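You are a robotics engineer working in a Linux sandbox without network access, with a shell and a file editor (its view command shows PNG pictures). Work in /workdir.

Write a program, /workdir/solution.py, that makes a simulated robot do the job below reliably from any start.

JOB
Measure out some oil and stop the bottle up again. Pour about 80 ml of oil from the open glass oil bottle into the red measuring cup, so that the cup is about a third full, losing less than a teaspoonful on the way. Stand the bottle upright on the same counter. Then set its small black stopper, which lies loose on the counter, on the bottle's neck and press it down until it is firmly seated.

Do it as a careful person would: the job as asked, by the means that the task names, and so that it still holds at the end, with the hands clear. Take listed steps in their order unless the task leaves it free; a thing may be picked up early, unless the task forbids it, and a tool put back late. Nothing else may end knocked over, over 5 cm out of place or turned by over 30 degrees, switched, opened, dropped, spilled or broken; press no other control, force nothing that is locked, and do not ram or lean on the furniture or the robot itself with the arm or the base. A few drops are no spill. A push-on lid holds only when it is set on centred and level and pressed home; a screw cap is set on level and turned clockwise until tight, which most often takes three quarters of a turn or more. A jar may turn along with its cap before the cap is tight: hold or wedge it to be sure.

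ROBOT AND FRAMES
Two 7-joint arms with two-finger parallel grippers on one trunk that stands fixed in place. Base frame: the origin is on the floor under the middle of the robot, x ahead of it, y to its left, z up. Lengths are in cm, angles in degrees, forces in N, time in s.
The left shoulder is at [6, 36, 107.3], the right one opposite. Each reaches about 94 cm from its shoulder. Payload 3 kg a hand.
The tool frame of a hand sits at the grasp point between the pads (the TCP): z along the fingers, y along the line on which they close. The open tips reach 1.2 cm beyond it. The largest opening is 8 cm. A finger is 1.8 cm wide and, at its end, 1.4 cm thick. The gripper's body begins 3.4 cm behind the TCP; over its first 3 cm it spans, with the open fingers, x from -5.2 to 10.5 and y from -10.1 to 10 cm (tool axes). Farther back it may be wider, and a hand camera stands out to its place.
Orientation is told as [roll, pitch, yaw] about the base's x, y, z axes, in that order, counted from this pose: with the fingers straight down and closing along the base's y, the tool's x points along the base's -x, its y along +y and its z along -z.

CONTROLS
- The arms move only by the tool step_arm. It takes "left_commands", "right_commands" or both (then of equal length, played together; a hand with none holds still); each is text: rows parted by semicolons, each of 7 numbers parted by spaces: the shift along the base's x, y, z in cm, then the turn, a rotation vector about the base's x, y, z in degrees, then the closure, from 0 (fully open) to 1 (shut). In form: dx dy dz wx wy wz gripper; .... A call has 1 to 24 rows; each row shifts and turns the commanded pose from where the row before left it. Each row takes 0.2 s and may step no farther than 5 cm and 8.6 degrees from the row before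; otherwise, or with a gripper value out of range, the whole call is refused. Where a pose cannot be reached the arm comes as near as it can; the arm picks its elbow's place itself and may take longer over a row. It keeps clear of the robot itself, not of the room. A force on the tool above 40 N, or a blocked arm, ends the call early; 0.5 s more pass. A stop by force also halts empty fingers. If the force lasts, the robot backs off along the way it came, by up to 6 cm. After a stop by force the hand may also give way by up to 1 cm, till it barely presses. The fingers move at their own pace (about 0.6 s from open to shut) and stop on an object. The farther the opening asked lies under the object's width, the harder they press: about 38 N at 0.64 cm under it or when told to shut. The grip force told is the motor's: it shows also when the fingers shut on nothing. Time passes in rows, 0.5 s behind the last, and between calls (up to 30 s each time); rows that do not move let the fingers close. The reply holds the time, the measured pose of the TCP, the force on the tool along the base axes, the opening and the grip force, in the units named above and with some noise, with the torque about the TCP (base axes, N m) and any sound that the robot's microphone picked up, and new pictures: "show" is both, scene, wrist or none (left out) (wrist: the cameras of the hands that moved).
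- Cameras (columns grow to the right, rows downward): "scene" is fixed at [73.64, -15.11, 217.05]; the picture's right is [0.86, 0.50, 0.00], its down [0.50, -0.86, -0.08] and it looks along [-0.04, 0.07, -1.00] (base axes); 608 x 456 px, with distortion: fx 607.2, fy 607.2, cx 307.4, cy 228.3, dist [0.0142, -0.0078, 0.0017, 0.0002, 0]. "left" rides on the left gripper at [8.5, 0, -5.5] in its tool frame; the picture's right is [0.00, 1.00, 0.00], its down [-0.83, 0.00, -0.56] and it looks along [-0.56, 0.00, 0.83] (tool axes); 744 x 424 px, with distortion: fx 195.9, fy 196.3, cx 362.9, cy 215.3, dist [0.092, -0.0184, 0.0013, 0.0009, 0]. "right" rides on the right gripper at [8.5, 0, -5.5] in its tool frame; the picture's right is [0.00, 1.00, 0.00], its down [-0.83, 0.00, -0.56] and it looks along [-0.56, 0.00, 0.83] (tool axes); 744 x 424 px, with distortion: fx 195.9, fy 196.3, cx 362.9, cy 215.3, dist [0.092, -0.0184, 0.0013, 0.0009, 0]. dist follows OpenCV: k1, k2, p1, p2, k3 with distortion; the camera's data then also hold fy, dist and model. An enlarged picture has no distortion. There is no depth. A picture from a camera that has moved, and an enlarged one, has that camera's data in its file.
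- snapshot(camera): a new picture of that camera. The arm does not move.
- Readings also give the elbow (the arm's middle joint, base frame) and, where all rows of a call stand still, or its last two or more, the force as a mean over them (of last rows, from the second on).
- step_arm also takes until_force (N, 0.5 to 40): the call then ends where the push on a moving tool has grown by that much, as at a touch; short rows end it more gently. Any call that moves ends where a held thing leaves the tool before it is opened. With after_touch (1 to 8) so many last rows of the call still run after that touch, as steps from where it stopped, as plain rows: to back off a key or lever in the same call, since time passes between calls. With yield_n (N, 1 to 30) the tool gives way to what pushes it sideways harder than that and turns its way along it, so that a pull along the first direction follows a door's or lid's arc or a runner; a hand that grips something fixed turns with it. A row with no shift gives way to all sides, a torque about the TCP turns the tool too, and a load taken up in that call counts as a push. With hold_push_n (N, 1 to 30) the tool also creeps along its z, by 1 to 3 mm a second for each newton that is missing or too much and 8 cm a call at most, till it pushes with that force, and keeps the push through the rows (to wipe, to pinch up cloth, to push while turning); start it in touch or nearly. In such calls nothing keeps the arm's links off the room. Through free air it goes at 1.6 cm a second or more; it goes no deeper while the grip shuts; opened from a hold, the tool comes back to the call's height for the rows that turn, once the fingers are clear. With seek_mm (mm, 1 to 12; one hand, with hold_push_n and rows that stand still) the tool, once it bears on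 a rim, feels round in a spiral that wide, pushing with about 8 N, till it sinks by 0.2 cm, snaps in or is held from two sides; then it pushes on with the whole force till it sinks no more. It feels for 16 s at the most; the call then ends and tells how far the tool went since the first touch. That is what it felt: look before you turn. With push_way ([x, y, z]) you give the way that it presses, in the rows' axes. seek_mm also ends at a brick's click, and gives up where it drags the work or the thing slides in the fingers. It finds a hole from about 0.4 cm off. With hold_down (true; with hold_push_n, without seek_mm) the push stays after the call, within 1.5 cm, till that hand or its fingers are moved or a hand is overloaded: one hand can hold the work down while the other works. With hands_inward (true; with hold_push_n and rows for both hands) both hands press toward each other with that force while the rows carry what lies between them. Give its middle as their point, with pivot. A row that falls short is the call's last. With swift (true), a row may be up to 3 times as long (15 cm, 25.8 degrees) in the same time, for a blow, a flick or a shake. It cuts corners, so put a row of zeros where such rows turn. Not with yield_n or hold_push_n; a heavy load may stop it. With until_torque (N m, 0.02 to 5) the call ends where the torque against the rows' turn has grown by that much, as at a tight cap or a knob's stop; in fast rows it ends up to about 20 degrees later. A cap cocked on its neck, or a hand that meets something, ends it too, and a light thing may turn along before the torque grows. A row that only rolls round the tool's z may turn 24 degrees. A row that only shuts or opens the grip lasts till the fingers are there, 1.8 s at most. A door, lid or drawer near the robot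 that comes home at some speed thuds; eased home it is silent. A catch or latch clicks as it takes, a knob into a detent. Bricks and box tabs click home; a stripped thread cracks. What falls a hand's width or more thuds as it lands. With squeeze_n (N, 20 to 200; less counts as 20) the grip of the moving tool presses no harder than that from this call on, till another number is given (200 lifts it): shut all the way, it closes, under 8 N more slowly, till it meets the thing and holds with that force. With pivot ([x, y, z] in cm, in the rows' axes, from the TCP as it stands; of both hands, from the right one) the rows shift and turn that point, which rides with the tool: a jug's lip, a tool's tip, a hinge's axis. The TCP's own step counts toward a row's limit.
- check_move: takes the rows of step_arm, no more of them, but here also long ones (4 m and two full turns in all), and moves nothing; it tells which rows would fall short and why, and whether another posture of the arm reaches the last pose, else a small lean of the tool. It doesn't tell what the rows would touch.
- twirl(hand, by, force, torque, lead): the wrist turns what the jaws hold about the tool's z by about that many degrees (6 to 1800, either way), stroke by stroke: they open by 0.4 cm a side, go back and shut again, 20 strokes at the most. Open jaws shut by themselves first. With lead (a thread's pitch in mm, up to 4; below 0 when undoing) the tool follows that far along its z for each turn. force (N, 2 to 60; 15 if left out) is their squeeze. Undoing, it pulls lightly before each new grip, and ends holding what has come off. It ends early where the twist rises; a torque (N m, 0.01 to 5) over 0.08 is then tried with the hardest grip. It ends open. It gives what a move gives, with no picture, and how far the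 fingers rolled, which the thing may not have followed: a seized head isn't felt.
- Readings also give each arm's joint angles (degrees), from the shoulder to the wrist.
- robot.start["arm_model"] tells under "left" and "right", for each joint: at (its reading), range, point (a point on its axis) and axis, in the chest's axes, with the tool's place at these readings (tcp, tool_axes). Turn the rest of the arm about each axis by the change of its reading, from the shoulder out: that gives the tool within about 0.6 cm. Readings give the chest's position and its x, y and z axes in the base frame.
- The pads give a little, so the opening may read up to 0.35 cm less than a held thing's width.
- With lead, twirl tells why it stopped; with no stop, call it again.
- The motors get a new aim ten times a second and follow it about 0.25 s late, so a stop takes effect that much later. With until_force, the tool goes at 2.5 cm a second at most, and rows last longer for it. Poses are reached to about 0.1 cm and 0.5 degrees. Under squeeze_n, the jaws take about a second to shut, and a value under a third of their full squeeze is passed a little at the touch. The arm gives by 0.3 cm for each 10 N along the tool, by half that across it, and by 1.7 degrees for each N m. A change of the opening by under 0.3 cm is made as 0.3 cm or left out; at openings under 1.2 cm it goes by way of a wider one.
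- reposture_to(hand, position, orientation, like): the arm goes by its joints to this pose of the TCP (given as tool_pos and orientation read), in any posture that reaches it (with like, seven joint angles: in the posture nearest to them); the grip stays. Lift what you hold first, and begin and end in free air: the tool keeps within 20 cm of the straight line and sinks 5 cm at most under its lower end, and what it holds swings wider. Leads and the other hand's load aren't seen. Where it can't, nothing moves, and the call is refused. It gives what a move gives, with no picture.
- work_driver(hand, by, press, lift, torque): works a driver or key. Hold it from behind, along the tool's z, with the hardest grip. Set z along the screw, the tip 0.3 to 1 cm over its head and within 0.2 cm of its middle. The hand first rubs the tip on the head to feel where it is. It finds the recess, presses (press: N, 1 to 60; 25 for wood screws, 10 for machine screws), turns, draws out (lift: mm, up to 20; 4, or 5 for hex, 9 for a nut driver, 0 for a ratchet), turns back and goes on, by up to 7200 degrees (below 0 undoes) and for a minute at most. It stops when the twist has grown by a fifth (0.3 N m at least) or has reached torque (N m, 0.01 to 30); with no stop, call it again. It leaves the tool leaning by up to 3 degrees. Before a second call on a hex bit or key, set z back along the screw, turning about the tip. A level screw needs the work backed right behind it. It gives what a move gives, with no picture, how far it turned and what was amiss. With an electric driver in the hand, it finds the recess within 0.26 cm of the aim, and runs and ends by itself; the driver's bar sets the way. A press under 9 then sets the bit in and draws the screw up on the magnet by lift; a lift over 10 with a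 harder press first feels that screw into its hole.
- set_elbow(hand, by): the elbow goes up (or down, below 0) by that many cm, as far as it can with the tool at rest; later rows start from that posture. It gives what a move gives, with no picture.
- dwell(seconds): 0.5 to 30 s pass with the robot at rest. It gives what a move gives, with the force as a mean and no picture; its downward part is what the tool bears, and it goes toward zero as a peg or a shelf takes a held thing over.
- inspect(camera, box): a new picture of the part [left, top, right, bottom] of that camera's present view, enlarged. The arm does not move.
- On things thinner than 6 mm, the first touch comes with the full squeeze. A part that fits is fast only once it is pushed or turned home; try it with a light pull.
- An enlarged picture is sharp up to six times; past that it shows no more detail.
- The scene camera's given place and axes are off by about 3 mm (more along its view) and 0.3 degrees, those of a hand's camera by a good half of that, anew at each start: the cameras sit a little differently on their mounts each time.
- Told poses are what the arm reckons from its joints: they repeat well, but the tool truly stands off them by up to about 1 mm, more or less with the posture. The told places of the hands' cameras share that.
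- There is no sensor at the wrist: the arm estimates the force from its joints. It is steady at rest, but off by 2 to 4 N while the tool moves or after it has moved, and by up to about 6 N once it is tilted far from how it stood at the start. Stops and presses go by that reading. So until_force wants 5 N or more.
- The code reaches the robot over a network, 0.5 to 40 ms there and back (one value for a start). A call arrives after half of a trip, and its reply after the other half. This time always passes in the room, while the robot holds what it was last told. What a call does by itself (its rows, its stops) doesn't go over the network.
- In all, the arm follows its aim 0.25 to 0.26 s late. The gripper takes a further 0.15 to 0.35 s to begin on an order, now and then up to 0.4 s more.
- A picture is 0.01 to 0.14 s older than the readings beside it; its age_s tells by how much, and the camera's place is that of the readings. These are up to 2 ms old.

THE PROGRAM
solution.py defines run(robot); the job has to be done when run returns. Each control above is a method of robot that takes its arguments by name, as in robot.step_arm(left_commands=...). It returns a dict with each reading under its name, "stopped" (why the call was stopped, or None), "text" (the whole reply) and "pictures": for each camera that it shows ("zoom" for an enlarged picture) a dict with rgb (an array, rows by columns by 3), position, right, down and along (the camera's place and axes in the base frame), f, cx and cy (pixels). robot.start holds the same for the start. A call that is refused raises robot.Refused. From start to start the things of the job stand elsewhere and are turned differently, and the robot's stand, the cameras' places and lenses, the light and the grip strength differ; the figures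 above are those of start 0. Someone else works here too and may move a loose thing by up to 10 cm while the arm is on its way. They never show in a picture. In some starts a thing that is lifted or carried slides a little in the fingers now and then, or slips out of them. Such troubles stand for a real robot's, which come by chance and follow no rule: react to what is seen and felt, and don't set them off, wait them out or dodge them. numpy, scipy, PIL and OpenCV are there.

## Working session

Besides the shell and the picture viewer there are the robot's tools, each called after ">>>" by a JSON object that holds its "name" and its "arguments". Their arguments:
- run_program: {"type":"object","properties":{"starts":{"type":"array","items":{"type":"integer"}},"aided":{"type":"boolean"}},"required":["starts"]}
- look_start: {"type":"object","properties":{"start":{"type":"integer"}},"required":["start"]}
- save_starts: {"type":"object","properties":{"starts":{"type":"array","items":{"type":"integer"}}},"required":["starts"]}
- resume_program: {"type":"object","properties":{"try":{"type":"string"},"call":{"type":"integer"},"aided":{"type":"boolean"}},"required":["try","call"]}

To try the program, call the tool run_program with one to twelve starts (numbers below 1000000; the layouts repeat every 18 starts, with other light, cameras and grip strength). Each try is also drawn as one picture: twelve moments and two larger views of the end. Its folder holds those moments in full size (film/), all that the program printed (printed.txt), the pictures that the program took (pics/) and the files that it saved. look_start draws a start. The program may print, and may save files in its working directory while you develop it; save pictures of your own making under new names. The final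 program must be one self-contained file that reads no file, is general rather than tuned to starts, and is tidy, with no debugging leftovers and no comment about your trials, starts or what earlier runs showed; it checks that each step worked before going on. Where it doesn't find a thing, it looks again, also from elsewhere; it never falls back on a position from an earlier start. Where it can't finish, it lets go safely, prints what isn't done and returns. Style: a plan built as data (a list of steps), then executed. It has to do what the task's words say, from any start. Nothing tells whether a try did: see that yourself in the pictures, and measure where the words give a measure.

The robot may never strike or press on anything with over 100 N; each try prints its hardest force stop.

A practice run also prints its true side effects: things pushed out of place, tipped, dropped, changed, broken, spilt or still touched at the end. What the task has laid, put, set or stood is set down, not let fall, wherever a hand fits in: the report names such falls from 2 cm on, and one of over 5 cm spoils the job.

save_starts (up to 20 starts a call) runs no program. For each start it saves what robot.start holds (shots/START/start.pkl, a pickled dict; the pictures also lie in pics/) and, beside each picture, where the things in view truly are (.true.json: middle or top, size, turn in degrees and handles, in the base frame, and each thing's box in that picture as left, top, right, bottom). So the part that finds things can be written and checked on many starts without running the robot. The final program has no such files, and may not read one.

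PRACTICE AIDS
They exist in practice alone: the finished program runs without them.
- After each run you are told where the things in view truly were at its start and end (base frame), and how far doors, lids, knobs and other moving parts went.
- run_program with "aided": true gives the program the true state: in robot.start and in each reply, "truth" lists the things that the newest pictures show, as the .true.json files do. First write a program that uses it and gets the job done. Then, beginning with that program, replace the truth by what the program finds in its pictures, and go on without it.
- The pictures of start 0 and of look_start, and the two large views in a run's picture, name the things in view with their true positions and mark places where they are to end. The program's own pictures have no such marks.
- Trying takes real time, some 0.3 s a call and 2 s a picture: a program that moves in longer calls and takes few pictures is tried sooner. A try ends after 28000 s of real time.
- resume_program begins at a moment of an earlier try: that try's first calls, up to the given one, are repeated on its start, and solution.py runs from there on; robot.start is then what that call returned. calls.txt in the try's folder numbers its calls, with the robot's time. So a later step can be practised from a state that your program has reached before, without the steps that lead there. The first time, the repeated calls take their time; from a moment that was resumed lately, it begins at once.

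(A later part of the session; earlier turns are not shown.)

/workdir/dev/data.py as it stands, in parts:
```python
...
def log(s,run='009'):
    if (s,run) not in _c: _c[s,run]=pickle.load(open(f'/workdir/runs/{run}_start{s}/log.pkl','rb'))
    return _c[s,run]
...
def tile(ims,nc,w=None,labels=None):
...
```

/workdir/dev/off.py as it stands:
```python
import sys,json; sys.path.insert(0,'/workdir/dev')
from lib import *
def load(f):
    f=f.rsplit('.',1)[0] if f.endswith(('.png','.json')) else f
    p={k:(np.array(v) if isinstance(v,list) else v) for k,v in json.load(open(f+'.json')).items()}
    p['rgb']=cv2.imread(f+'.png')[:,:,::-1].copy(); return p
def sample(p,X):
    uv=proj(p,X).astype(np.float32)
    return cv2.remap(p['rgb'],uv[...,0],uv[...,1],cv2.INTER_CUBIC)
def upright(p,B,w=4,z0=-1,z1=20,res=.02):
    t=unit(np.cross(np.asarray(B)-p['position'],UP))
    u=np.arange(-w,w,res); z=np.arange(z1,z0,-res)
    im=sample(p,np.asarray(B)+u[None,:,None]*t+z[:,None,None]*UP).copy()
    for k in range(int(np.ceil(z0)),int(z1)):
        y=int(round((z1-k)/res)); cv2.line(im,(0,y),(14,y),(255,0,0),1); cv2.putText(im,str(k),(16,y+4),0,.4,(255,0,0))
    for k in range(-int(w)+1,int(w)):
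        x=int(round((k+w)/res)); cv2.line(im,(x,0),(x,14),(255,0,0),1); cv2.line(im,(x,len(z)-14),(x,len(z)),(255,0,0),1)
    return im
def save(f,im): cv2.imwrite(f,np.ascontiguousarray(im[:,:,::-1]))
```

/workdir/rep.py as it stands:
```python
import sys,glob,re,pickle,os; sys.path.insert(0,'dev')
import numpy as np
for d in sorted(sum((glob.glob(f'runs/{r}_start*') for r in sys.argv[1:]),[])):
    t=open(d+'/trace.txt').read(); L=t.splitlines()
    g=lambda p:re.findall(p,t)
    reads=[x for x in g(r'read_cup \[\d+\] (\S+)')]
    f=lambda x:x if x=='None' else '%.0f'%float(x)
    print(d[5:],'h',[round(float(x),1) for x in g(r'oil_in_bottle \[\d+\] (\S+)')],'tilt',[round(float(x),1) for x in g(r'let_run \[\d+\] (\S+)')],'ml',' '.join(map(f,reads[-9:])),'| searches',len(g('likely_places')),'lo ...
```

>>> {"name": "run_program", "arguments": {"starts": [2000,2001,2002,2003,2004,2005,2006,2007], "aided": true}}

```text
start 2000: the program ran to its end; ended at 137 s after 180 calls; force stops 0; side effects: none; picture: runs/011_start2000/film.png
truly, at the start (base frame, cm): oil bottle middle [78.5, -14.5, 100.7], turned -140.0 degrees; measuring cup middle [77.2, 11.5, 94.0], turned 90.0 degrees; right counter top [90.0, -30.0, 91.5], turned -90.0 degrees; oil bottle stopper middle [69.2, -4.0, 92.6], turned -90.0 degrees
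truly, at the end (base frame, cm): oil bottle middle [79.0, -14.6, 100.7], turned -135.0 degrees; measuring cup middle [77.2, 11.5, 94.0], turned 90.0 degrees; right counter top [90.0, -30.0, 91.5], turned -90.0 degrees; oil bottle stopper middle [79.0, -14.6, 111.1], turned -67.0 degrees; pepper mill top middle [94.7, 9.7, 102.7], turned to -0.0 degrees (shut 0.0, open 360.0); salt mill top middle [94.4, 3.6, 102.7], turned to -0.0 degrees (shut 0.0, open 360.0); small cup middle [82.2, -0.5, 93.8], turned -90.0 degrees; pepper mill middle [94.7, 9.7, 95.9], turned -90.0 degrees; salt mill middle [94.4, 3.6, 95.9], turned -90.0 degrees; canister lid middle [101.5, -0.4, 110.1], turned -90.0 degrees
truly, parts that move: pepper mill top turns from 0 (shut) to 360 (open) degrees: -0 at the start, -0 to -0 on the way, -0 at the end; salt mill top turns from 0 (shut) to 360 (open) degrees: -0 at the start, -0 to -0 on the way, -0 at the end; front right burner knob turns from 0 (shut) to 270 (open) degrees: 0 at the start, 0 to 0 on the way, 0 at the end
The cup holds 88 ml of oil.
The oil is measured out and the bottle is stopped up.

start 2001: the program ran to its end; ended at 18 s after 28 calls; force stops 0; side effects: none; picture: runs/011_start2001/film.png
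truly, at the start (base frame, cm): oil bottle middle [71.7, -7.5, 100.7], turned 108.0 degrees; measuring cup middle [71.9, 16.1, 94.0], turned -94.0 degrees; right counter top [90.0, -25.0, 91.5], turned -90.0 degrees; oil bottle stopper middle [68.1, 1.0, 92.6], turned -90.0 degrees; small cup middle [81.1, 4.5, 93.8], turned -90.0 degrees
truly, at the end (base frame, cm): oil bottle middle [71.7, -7.5, 100.7], turned 108.0 degrees; measuring cup middle [71.9, 16.1, 94.0], turned -94.0 degrees; right counter top [90.0, -25.0, 91.5], turned -90.0 degrees; pepper mill top middle [93.6, 14.7, 102.7], turned to -0.0 degrees (shut 0.0, open 360.0); salt mill top middle [93.3, 8.6, 102.7], turned to 0.0 degrees (shut 0.0, open 360.0); pepper mill middle [93.6, 14.7, 95.9], turned -90.0 degrees; oil bottle stopper middle [68.1, 1.0, 92.6], turned -90.0 degrees; small cup middle [81.1, 4.5, 93.8], turned -90.0 degrees
truly, parts that move: pepper mill top turns from 0 (shut) to 360 (open) degrees: -0 at the start, -0 to -0 on the way, -0 at the end; salt mill top turns from 0 (shut) to 360 (open) degrees: 0 at the start, 0 to 0 on the way, 0 at the end
Could not take the oil bottle: the oil bottle was not found.
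Not done: take the oil bottle; pour 80 ml of oil into the cup; stand the bottle upright; take the stopper; set the stopper on the neck; press the stopper home; let go of the stopper; see that the bottle stands stopped up.

start 2002: the program ran to its end; ended at 137 s after 178 calls; force stops 0; side effects: none; picture: runs/011_start2002/film.png
truly, at the start (base frame, cm): oil bottle middle [85.1, -11.3, 100.7], turned -132.0 degrees; measuring cup middle [72.6, 8.9, 94.0], turned -105.0 degrees; right counter top [85.0, -30.0, 91.5], turned -90.0 degrees; pepper mill top middle [87.4, 9.7, 102.7], turned to -0.0 degrees (shut 0.0, open 360.0); oil bottle stopper middle [61.9, -4.0, 92.6], turned -90.0 degrees; salt mill top middle [87.1, 3.6, 102.7], turned to -0.0 degrees (shut 0.0, open 360.0)
truly, at the end (base frame, cm): oil bottle middle [79.5, -13.2, 100.7], turned -132.0 degrees; measuring cup middle [72.6, 8.9, 94.0], turned -105.0 degrees; right counter top [85.0, -30.0, 91.5], turned -90.0 degrees; pepper mill top middle [87.4, 9.7, 102.7], turned to -0.0 degrees (shut 0.0, open 360.0); oil bottle stopper middle [79.5, -13.2, 111.1], turned -98.0 degrees; salt mill top middle [87.1, 3.6, 102.7], turned to -0.0 degrees (shut 0.0, open 360.0); pepper mill middle [87.4, 9.7, 95.9], turned -90.0 degrees; small cup middle [74.9, -0.5, 93.8], turned -90.0 degrees; canister lid middle [94.2, -0.4, 110.1], turned -90.0 degrees; salt mill middle [87.1, 3.6, 95.9], turned -90.0 degrees; ladle middle [103.7, 3.7, 102.7], turned 82.0 degrees; steel canister middle [94.2, -0.4, 100.5], turned -90.0 degrees
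truly, parts that move: pepper mill top turns from 0 (shut) to 360 (open) degrees: -0 at the start, -0 to -0 on the way, -0 at the end; salt mill top turns from 0 (shut) to 360 (open) degrees: -0 at the start, -0 to -0 on the way, -0 at the end
The cup holds 87 ml of oil.
The oil is measured out and the bottle is stopped up.

start 2003: the program ran to its end; ended at 134 s after 175 calls; force stops 0; side effects: none; picture: runs/011_start2003/film.png
truly, at the start (base frame, cm): oil bottle middle [79.8, -18.2, 100.7], turned 39.0 degrees; measuring cup middle [85.2, 3.9, 94.0], turned -105.0 degrees; right counter top [95.0, -35.0, 91.5], turned -90.0 degrees; oil bottle stopper middle [74.5, -9.0, 92.6], turned -90.0 degrees
truly, at the end (base frame, cm): oil bottle middle [80.7, -18.2, 100.7], turned 43.0 degrees; measuring cup middle [85.2, 3.9, 94.0], turned -105.0 degrees; right counter top [95.0, -35.0, 91.5], turned -90.0 degrees; oil bottle stopper middle [80.7, -18.2, 111.1], turned -26.0 degrees; pepper mill top middle [100.0, 4.7, 102.7], turned to -0.0 degrees (shut 0.0, open 360.0)
truly, parts that move: pepper mill top turns from 0 (shut) to 360 (open) degrees: -0 at the start, -0 to -0 on the way, -0 at the end; salt mill top turns from 0 (shut) to 360 (open) degrees: -0 at the start, -0 to -0 on the way, -0 at the end; front right burner knob turns from 0 (shut) to 270 (open) degrees: 0 at the start, 0 to 0 on the way, 0 at the end
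The cup holds 86 ml of oil.
The oil is measured out and the bottle is stopped up.

start 2004: the program ran to its end; ended at 135 s after 175 calls; force stops 0; side effects: none; picture: runs/011_start2004/film.png
truly, at the start (base frame, cm): oil bottle middle [93.1, -8.2, 100.7], turned 122.0 degrees; measuring cup middle [82.9, 13.9, 94.0], turned -105.0 degrees; right counter top [95.0, -25.0, 91.5], turned -90.0 degrees; oil bottle stopper middle [72.2, 1.0, 92.6], turned -90.0 degrees; tea towel middle [91.0, -27.9, 91.8], its own corners [[74.3, -16.4, 91.6], [74.5, -16.9, 91.8], [75.2, -16.8, 91.9], [75.6, -16.8, 92.1]], 27% lying open
truly, at the end (base frame, cm): oil bottle middle [78.8, -10.7, 100.7], turned 122.0 degrees; measuring cup middle [82.9, 13.9, 94.0], turned -105.0 degrees; right counter top [95.0, -25.0, 91.5], turned -90.0 degrees; oil bottle stopper middle [78.8, -10.7, 111.1], turned -41.0 degrees; pepper mill top middle [97.7, 14.7, 102.7], turned to -0.0 degrees (shut 0.0, open 360.0); small cup middle [85.2, 4.5, 93.8], turned -90.0 degrees; salt mill top middle [97.4, 8.6, 102.7], turned to -0.0 degrees (shut 0.0, open 360.0); pepper mill middle [97.7, 14.7, 95.9], turned -90.0 degrees; salt mill middle [97.4, 8.6, 95.9], turned -90.0 degrees
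truly, parts that move: pepper mill top turns from 0 (shut) to 360 (open) degrees: -0 at the start, -0 to -0 on the way, -0 at the end; salt mill top turns from 0 (shut) to 360 (open) degrees: -0 at the start, -0 to -0 on the way, -0 at the end
The cup holds 88 ml of oil.
The oil is measured out and the bottle is stopped up.

start 2005: the program ran to its end; ended at 135 s after 174 calls; force stops 0; side effects: none; picture: runs/011_start2005/film.png
truly, at the start (base frame, cm): oil bottle middle [88.5, -16.2, 100.7], turned -25.0 degrees; measuring cup middle [81.2, 9.7, 94.0], turned 85.0 degrees; right counter top [95.0, -30.0, 91.5], turned -90.0 degrees
truly, at the end (base frame, cm): oil bottle middle [79.5, -14.5, 100.7], turned -26.0 degrees; measuring cup middle [81.2, 9.7, 94.0], turned 85.0 degrees; right counter top [95.0, -30.0, 91.5], turned -90.0 degrees; oil bottle stopper middle [79.5, -14.5, 111.1], turned -48.0 degrees; pepper mill top middle [98.7, 9.7, 102.7], turned to -0.0 degrees (shut 0.0, open 360.0); small cup middle [86.2, -0.5, 93.8], turned -90.0 degrees; salt mill top middle [98.4, 3.6, 102.7], turned to -0.0 degrees (shut 0.0, open 360.0); pepper mill middle [98.7, 9.7, 95.9], turned -90.0 degrees
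truly, parts that move: pepper mill top turns from 0 (shut) to 360 (open) degrees: -0 at the start, -0 to -0 on the way, -0 at the end; salt mill top turns from 0 (shut) to 360 (open) degrees: -0 at the start, -0 to -0 on the way, -0 at the end; front right burner knob turns from 0 (shut) to 270 (open) degrees: 0 at the start, 0 to 0 on the way, 0 at the end
The cup holds 86 ml of oil.
The oil is measured out and the bottle is stopped up.

start 2006: the program ran to its end; ended at 130 s after 171 calls; force stops 0; side effects: none; picture: runs/011_start2006/film.png
truly, at the start (base frame, cm): oil bottle middle [69.6, -11.5, 100.7], turned -48.0 degrees; measuring cup middle [74.9, 13.9, 94.0], turned -105.0 degrees; right counter top [85.0, -25.0, 91.5], turned -90.0 degrees; oil bottle stopper middle [64.2, 1.0, 92.6], turned -90.0 degrees
truly, at the end (base frame, cm): oil bottle middle [71.5, -11.0, 100.7], turned -49.0 degrees; measuring cup middle [74.9, 13.9, 94.0], turned -105.0 degrees; right counter top [85.0, -25.0, 91.5], turned -90.0 degrees; oil bottle stopper middle [71.5, -11.0, 111.1], turned -49.0 degrees; pepper mill top middle [89.7, 14.7, 102.7], turned to -0.0 degrees (shut 0.0, open 360.0); salt mill top middle [89.4, 8.6, 102.7], turned to -0.0 degrees (shut 0.0, open 360.0); small cup middle [77.2, 4.5, 93.8], turned -90.0 degrees; pepper mill middle [89.7, 14.7, 95.9], turned -90.0 degrees; canister lid middle [96.5, 4.6, 110.1], turned -90.0 degrees; salt mill middle [89.4, 8.6, 95.9], turned -90.0 degrees; ladle middle [106.0, 8.7, 102.7], turned 82.0 degrees; steel canister middle [96.5, 4.6, 100.5], turned -90.0 degrees
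truly, parts that move: pepper mill top turns from 0 (shut) to 360 (open) degrees: -0 at the start, -0 to -0 on the way, -0 at the end; salt mill top turns from 0 (shut) to 360 (open) degrees: -0 at the start, -0 to -0 on the way, -0 at the end; front right burner knob turns from 0 (shut) to 270 (open) degrees: 0 at the start, 0 to 0 on the way, 0 at the end
The cup holds 87 ml of oil.
The oil is measured out and the bottle is stopped up.

start 2007: the program ran to its end; ended at 152 s after 219 calls; force stops 0; side effects: spilled 74 ml or g; something was spilt; picture: runs/011_start2007/film.png
truly, at the start (base frame, cm): oil bottle middle [88.0, -14.5, 100.7], turned 170.0 degrees; measuring cup middle [74.2, 10.2, 94.0], turned 94.0 degrees; right counter top [90.0, -30.0, 91.5], turned -90.0 degrees; tea towel middle [86.0, -32.8, 91.8], its own corners [[69.3, -21.4, 91.6], [69.5, -21.9, 91.8], [70.2, -21.8, 91.9], [70.6, -21.8, 92.1]], 27% lying open; oil bottle stopper middle [66.4, -4.0, 92.6], turned -90.0 degrees; toaster cancel button middle [87.5, -53.0, 95.3], slid to -0.0 (shut 0.0, open 0.2)
truly, at the end (base frame, cm): oil bottle middle [79.3, -14.1, 100.7], turned 175.0 degrees; measuring cup middle [74.2, 10.2, 94.0], turned 94.0 degrees; right counter top [90.0, -30.0, 91.5], turned -90.0 degrees; oil bottle stopper middle [79.3, -14.1, 111.1], turned -83.0 degrees; pepper mill top middle [91.9, 9.7, 102.7], turned to -0.0 degrees (shut 0.0, open 360.0); salt mill top middle [91.6, 3.6, 102.7], turned to -0.0 degrees (shut 0.0, open 360.0); pepper mill middle [91.9, 9.7, 95.9], turned -90.0 degrees; small cup middle [79.4, -0.5, 93.8], turned -90.0 degrees; salt mill middle [91.6, 3.6, 95.9], turned -90.0 degrees; canister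 lid middle [98.7, -0.4, 110.1], turned -90.0 degrees
truly, parts that move: toaster cancel button slides from 0 (shut) to 2 (open) mm: -0 at the start, -0 to -0 on the way, -0 at the end; pepper mill top turns from 0 (shut) to 360 (open) degrees: -0 at the start, -0 to -0 on the way, -0 at the end; salt mill top turns from 0 (shut) to 360 (open) degrees: -0 at the start, -0 to -0 on the way, -0 at the end; front right burner knob turns from 0 (shut) to 270 (open) degrees: 0 at the start, 0 to 0 on the way, 0 at the end
The cup holds 82 ml of oil.
The oil is measured out and the bottle is stopped up.
```

```bash
cd /workdir; python3 rep.py 011; cut -c1-170 runs/011_start2001/trace.txt | sed -e 's/F \[.*\] *//' | grep -v "right \["; grep -E "truth|STEP|let_run|heard|stopped|thud" runs/011_start2007/trace.txt | cut -c1-120 | head -60; grep read_cup runs/011_start2007/trace.txt | awk '{printf "%s%.0f ",$2,$3}'
```

```text
011_start2000 h [12.2, 12.3] tilt [90.3] ml 76 76 77 77 77 80 88 88 88 | searches 3 looks 3 steps 9 heard ['snap']
011_start2001 h [] tilt [] ml  | searches 5 looks 0 steps 2 heard []
011_start2002 h [12.1, 12.2] tilt [90.1] ml 75 75 76 77 78 78 87 87 87 | searches 3 looks 3 steps 9 heard ['snap']
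011_start2003 h [12.2, 12.2] tilt [90.2] ml 75 75 75 75 76 78 86 86 86 | searches 3 looks 2 steps 9 heard ['snap']
011_start2004 h [12.0, 11.8] tilt [90.4] ml 75 76 76 76 76 80 88 88 88 | searches 3 looks 2 steps 9 heard ['snap']
011_start2005 h [12.0, 12.0] tilt [90.1] ml 74 74 74 75 76 78 86 86 86 | searches 3 looks 3 steps 9 heard ['snap']
011_start2006 h [11.6, 11.7] tilt [90.1] ml 75 75 75 76 77 79 87 87 87 | searches 3 looks 2 steps 9 heard ['snap']
011_start2007 h [11.8, 11.7] tilt [97.2] ml 75 76 77 77 78 79 82 82 82 | searches 3 looks 2 steps 9 heard ['snap']
      truth oil bottle [71.7, -7.5, 100.7] 0
      truth measuring cup [71.9, 16.1, 94.0] 0
      truth oil bottle stopper [68.1, 1.0, 92.6] 0
STEP find the measuring cup
   likely_places [5] [array([69.73, 16.91, 90.  ]), array([66.82, 14.  , 94.  ]), array([72.64, 19.82, 86.  ])]
    4 3.5 left [68.14, 27.02, 112.04] 7.99 
   watch_cup [6] [68.69 16.12 91.55]
STEP take the oil bottle
   likely_places [9] [array([71.73, -6.73, 91.55])]
   fit_bottle [10] (array([72.13, -7.47, 91.55]), 0.05)
    13 12.1 left [66.02, 9.39, 125.98] 7.99 
   likely_places [13] [array([73.  , -9.27, 91.55])]
   fit_bottle [14] (array([72.19, -7.38, 91.55]), 0.07)
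      truth wooden spoon [111.7, 3.5, 106.2] 35
    18 14.4 left [74.9, 12.35, 122.85] 7.99 
      truth wooden spoon [112.0, 10.8, 105.0] 34
      truth wooden spoon [111.7, 3.5, 106.2] 35
      truth wooden spoon [112.0, 10.8, 105.0] 34
      truth wooden spoon [111.7, 3.5, 106.2] 35
      truth wooden spoon [112.0, 10.8, 105.0] 34
      truth wooden spoon [111.7, 3.5, 106.2] 35
   likely_places [17] [array([71.73, -8.  , 91.55])]
      truth wooden spoon [112.0, 10.8, 105.0] 34
      truth wooden spoon [111.7, 3.5, 106.2] 35
   fit_bottle [18] (array([71.6 , -7.74, 91.55]), 0.1)
    23 17.0 left [64.67, 30.75, 123.84] 7.99 
   likely_places [21] [array([71.73, -6.73, 91.55])]
   fit_bottle [22] (array([72.11, -7.43, 91.55]), 0.07)
      truth oil bottle [88.0, -14.5, 100.7] 0
      truth measuring cup [74.2, 10.2, 94.0] 0
      truth oil bottle stopper [66.4, -4.0, 92.6] 0
STEP find the measuring cup
STEP take the oil bottle
      truth wooden spoon [110.0, -1.5, 106.2] 35
      truth wooden spoon [110.3, 5.9, 105.0] 34
      truth garlic bulb [104.2, -13.0, 96.7] 3
      truth garlic bulb [102.7, -8.0, 96.7] 0
      truth garlic bulb [104.2, -13.0, 96.7] 3
      truth garlic bulb [102.7, -8.0, 96.7] 0
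      truth garlic bulb [104.2, -13.0, 96.7] 3
      truth garlic bulb [102.7, -8.0, 96.7] 0
      truth garlic bulb [104.2, -13.0, 96.7] 3
      truth garlic bulb [102.7, -8.0, 96.7] 0
      truth garlic bulb [104.2, -13.0, 96.7] 3
      truth garlic bulb [102.7, -8.0, 96.7] 0
      truth garlic bulb [104.2, -13.0, 96.7] 3
      truth garlic bulb [102.7, -8.0, 96.7] 0
      truth garlic bulb [104.2, -13.0, 96.7] 3
      truth garlic bulb [102.7, -8.0, 96.7] 0
      truth garlic bulb [104.2, -13.0, 96.7] 3
      truth oil bottle [88.0, -14.2, 100.8] 1
      truth garlic bulb [102.7, -8.0, 96.7] 0
      truth garlic bulb [104.2, -13.0, 96.7] 3
      truth oil bottle [88.0, -14.2, 105.0] 0
      truth garlic bulb [102.7, -8.0, 96.7] 0
      truth garlic bulb [104.2, -13.0, 96.7] 3
      truth wooden spoon [110.0, -1.5, 106.2] 35
STEP pour 80 ml of oil into the cup
      truth garlic bulb [102.7, -8.0, 96.7] 0
      truth garlic bulb [104.2, -13.0, 96.7] 3
      truth oil bottle [71.5, -14.2, 105.0] 0
      truth garlic bulb [102.7, -8.0, 96.7] 0
      truth garlic bulb [104.2, -13.0, 96.7] 3
      truth oil bottle [70.7, 0.1, 103.6] 50
      truth garlic bulb [102.7, -8.0, 96.7] 0
      truth garlic bulb [104.2, -13.0, 96.7] 3
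      truth garlic bulb [102.7, -8.0, 96.7] 0
      truth garlic bulb [104.2, -13.0, 96.7] 3
      truth garlic bulb [102.7, -8.0, 96.7] 0
      truth garlic bulb [104.2, -13.0, 96.7] 3
      truth oil bottle [69.5, -1.9, 101.8] 78
      truth garlic bulb [102.7, -8.0, 96.7] 0
      truth garlic bulb [104.2, -13.0, 96.7] 3
      truth garlic bulb [102.7, -8.0, 96.7] 0
      truth garlic bulb [104.2, -13.0, 96.7] 3
      truth garlic bulb [102.7, -8.0, 96.7] 0
      truth garlic bulb [104.2, -13.0, 96.7] 3
      truth garlic bulb [102.7, -8.0, 96.7] 0
      truth garlic bulb [104.2, -13.0, 96.7] 3
      truth garlic bulb [102.7, -8.0, 96.7] 0
      truth garlic bulb [104.2, -13.0, 96.7] 3
      truth garlic bulb [102.7, -8.0, 96.7] 0
      truth garlic bulb [104.2, -13.0, 96.7] 3
      truth garlic bulb [102.7, -8.0, 96.7] 0
      truth garlic bulb [104.2, -13.0, 96.7] 3
      truth garlic bulb [102.7, -8.0, 96.7] 0
      truth garlic bulb [104.2, -13.0, 96.7] 3
      truth oil bottle [69.6, -1.9, 101.7] 80
[16]0 [17]0 [18]0 [19]0 [20]0 [21]0 [22]0 [23]0 [24]0 [25]0 [26]0 [27]0 [28]0 [29]0 [30]0 [31]0 [32]0 [33]8 [34]8 [35]9 [36]11 [37]16 [38]22 [39]26 [40]30 [41]37 [42]38 [43]41 [44]47 [45]46 [46]47 [47]48 [48]48 [49]49 [50]53 [51]56 [52]58 [53]61 [54]61 [55]61 [56]64 [57]62 [58]62 [59]62 [60]62 [61]64 [62]64 [63]66 [64]67 [65]67 [66]68 [67]69 [68]69 [69]69 [70]70 [71]71 [72]71 [73]75 [74]74 [75]71 [76]74 [77]74 [78]74 [79]72 [80]72 [81]72 [82]73 [83]74 [84]75 [85]76 [86]77 [87]77 [88]78 [89]79 [90]82 [91]82 [92]82 
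```

```bash
cd /workdir; grep -v -E "garlic|spoon" runs/011_start2007/trace.txt | sed -e 's/F \[.*\] *//' | cut -c1-100 | sed -n '17,36p'; grep -E "truth oil bottle \[" runs/011_start2007/trace.txt | awk '{printf "%s%s%s%s ",$4,$5,$6,$7}'; python3 -c "
import sys; sys.path.insert(0,'dev')
from data import *
L=log(2007,'011'); M=log(2001,'011'); N=log(2000,'011')
k=[i for i,e in enumerate(N) if 'read_cup' in e['tag']]
ims=[M[10],M[9],L[17],L[36],L[60],L[90],N[k[-5]],N[k[-1]]]
save('v/a.png',tile([e['pic']['rgb'] for e in ims],4,480,['2001 zoom','2001 right','2007 17','36','60','90','2000 flow','2000 end']))
"
```

```text
   oil_in_bottle [12] 11.840000000000009
    16 15.1 right [79.31, -13.5, 100.74] 8.0 
   fit_bottle [13] (array([ 88.65, -14.32,  91.69]), 0.54)
   oil_in_bottle [13] 11.72000000000001
    18 16.1 right [83.16, -13.87, 100.76] 8.0 
   fit_bottle [14] (array([ 88.42, -14.29,  91.69]), 0.55)
    20 17.4 right [88.67, -14.31, 100.67] 8.0 
   fit_bottle [15] (array([ 88.48, -14.32,  91.69]), 0.24)
      truth oil bottle [88.0, -14.2, 100.8] 1
    22 19.0 right [88.65, -14.35, 100.7] 5.28 
      truth oil bottle [88.0, -14.2, 105.0] 0
    23 21.2 right [88.64, -14.32, 108.6] 5.24 
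STEP pour 80 ml of oil into the cup
   spill_tilt [15] 80
   read_cup [16] 0.0
      truth oil bottle [71.5, -14.2, 105.0] 0
    25 23.0 right [72.16, -14.35, 108.63] 5.24 
      truth oil bottle [70.7, 0.1, 103.6] 50
    26 26.6 right [72.62, 2.52, 105.56] 5.24 
   read_cup [17] 0.0
[88.0,-14.5,100.7]0 [88.0,-14.2,100.8]1 [88.0,-14.2,105.0]0 [71.5,-14.2,105.0]0 [70.7,0.1,103.6]50 [69.5,-1.9,101.8]78 [69.6,-1.9,101.7]80 [69.7,-1.8,101.5]83 [69.6,-1.9,101.2]85 [69.5,-1.8,101.2]87 [69.7,-1.8,101.4]88 [69.7,-1.7,102.2]91 [69.6,-1.7,102.5]93 [69.7,-1.8,102.6]94 [69.7,-1.5,102.6]94 [69.7,-1.7,102.7]94 [69.6,-1.7,102.7]94 [69.7,-1.5,102.9]95 [69.7,-1.7,102.9]95 [69.8,-1.5,103.2]96 [69.7,-1.6,103.3]96 [69.9,-1.5,103.4]97 [70.7,0.1,103.5]50 [70.7,-0.1,103.6]49 [79.1,-14.2,104.9]1 [79.2,-14.0,100.8]0 
```

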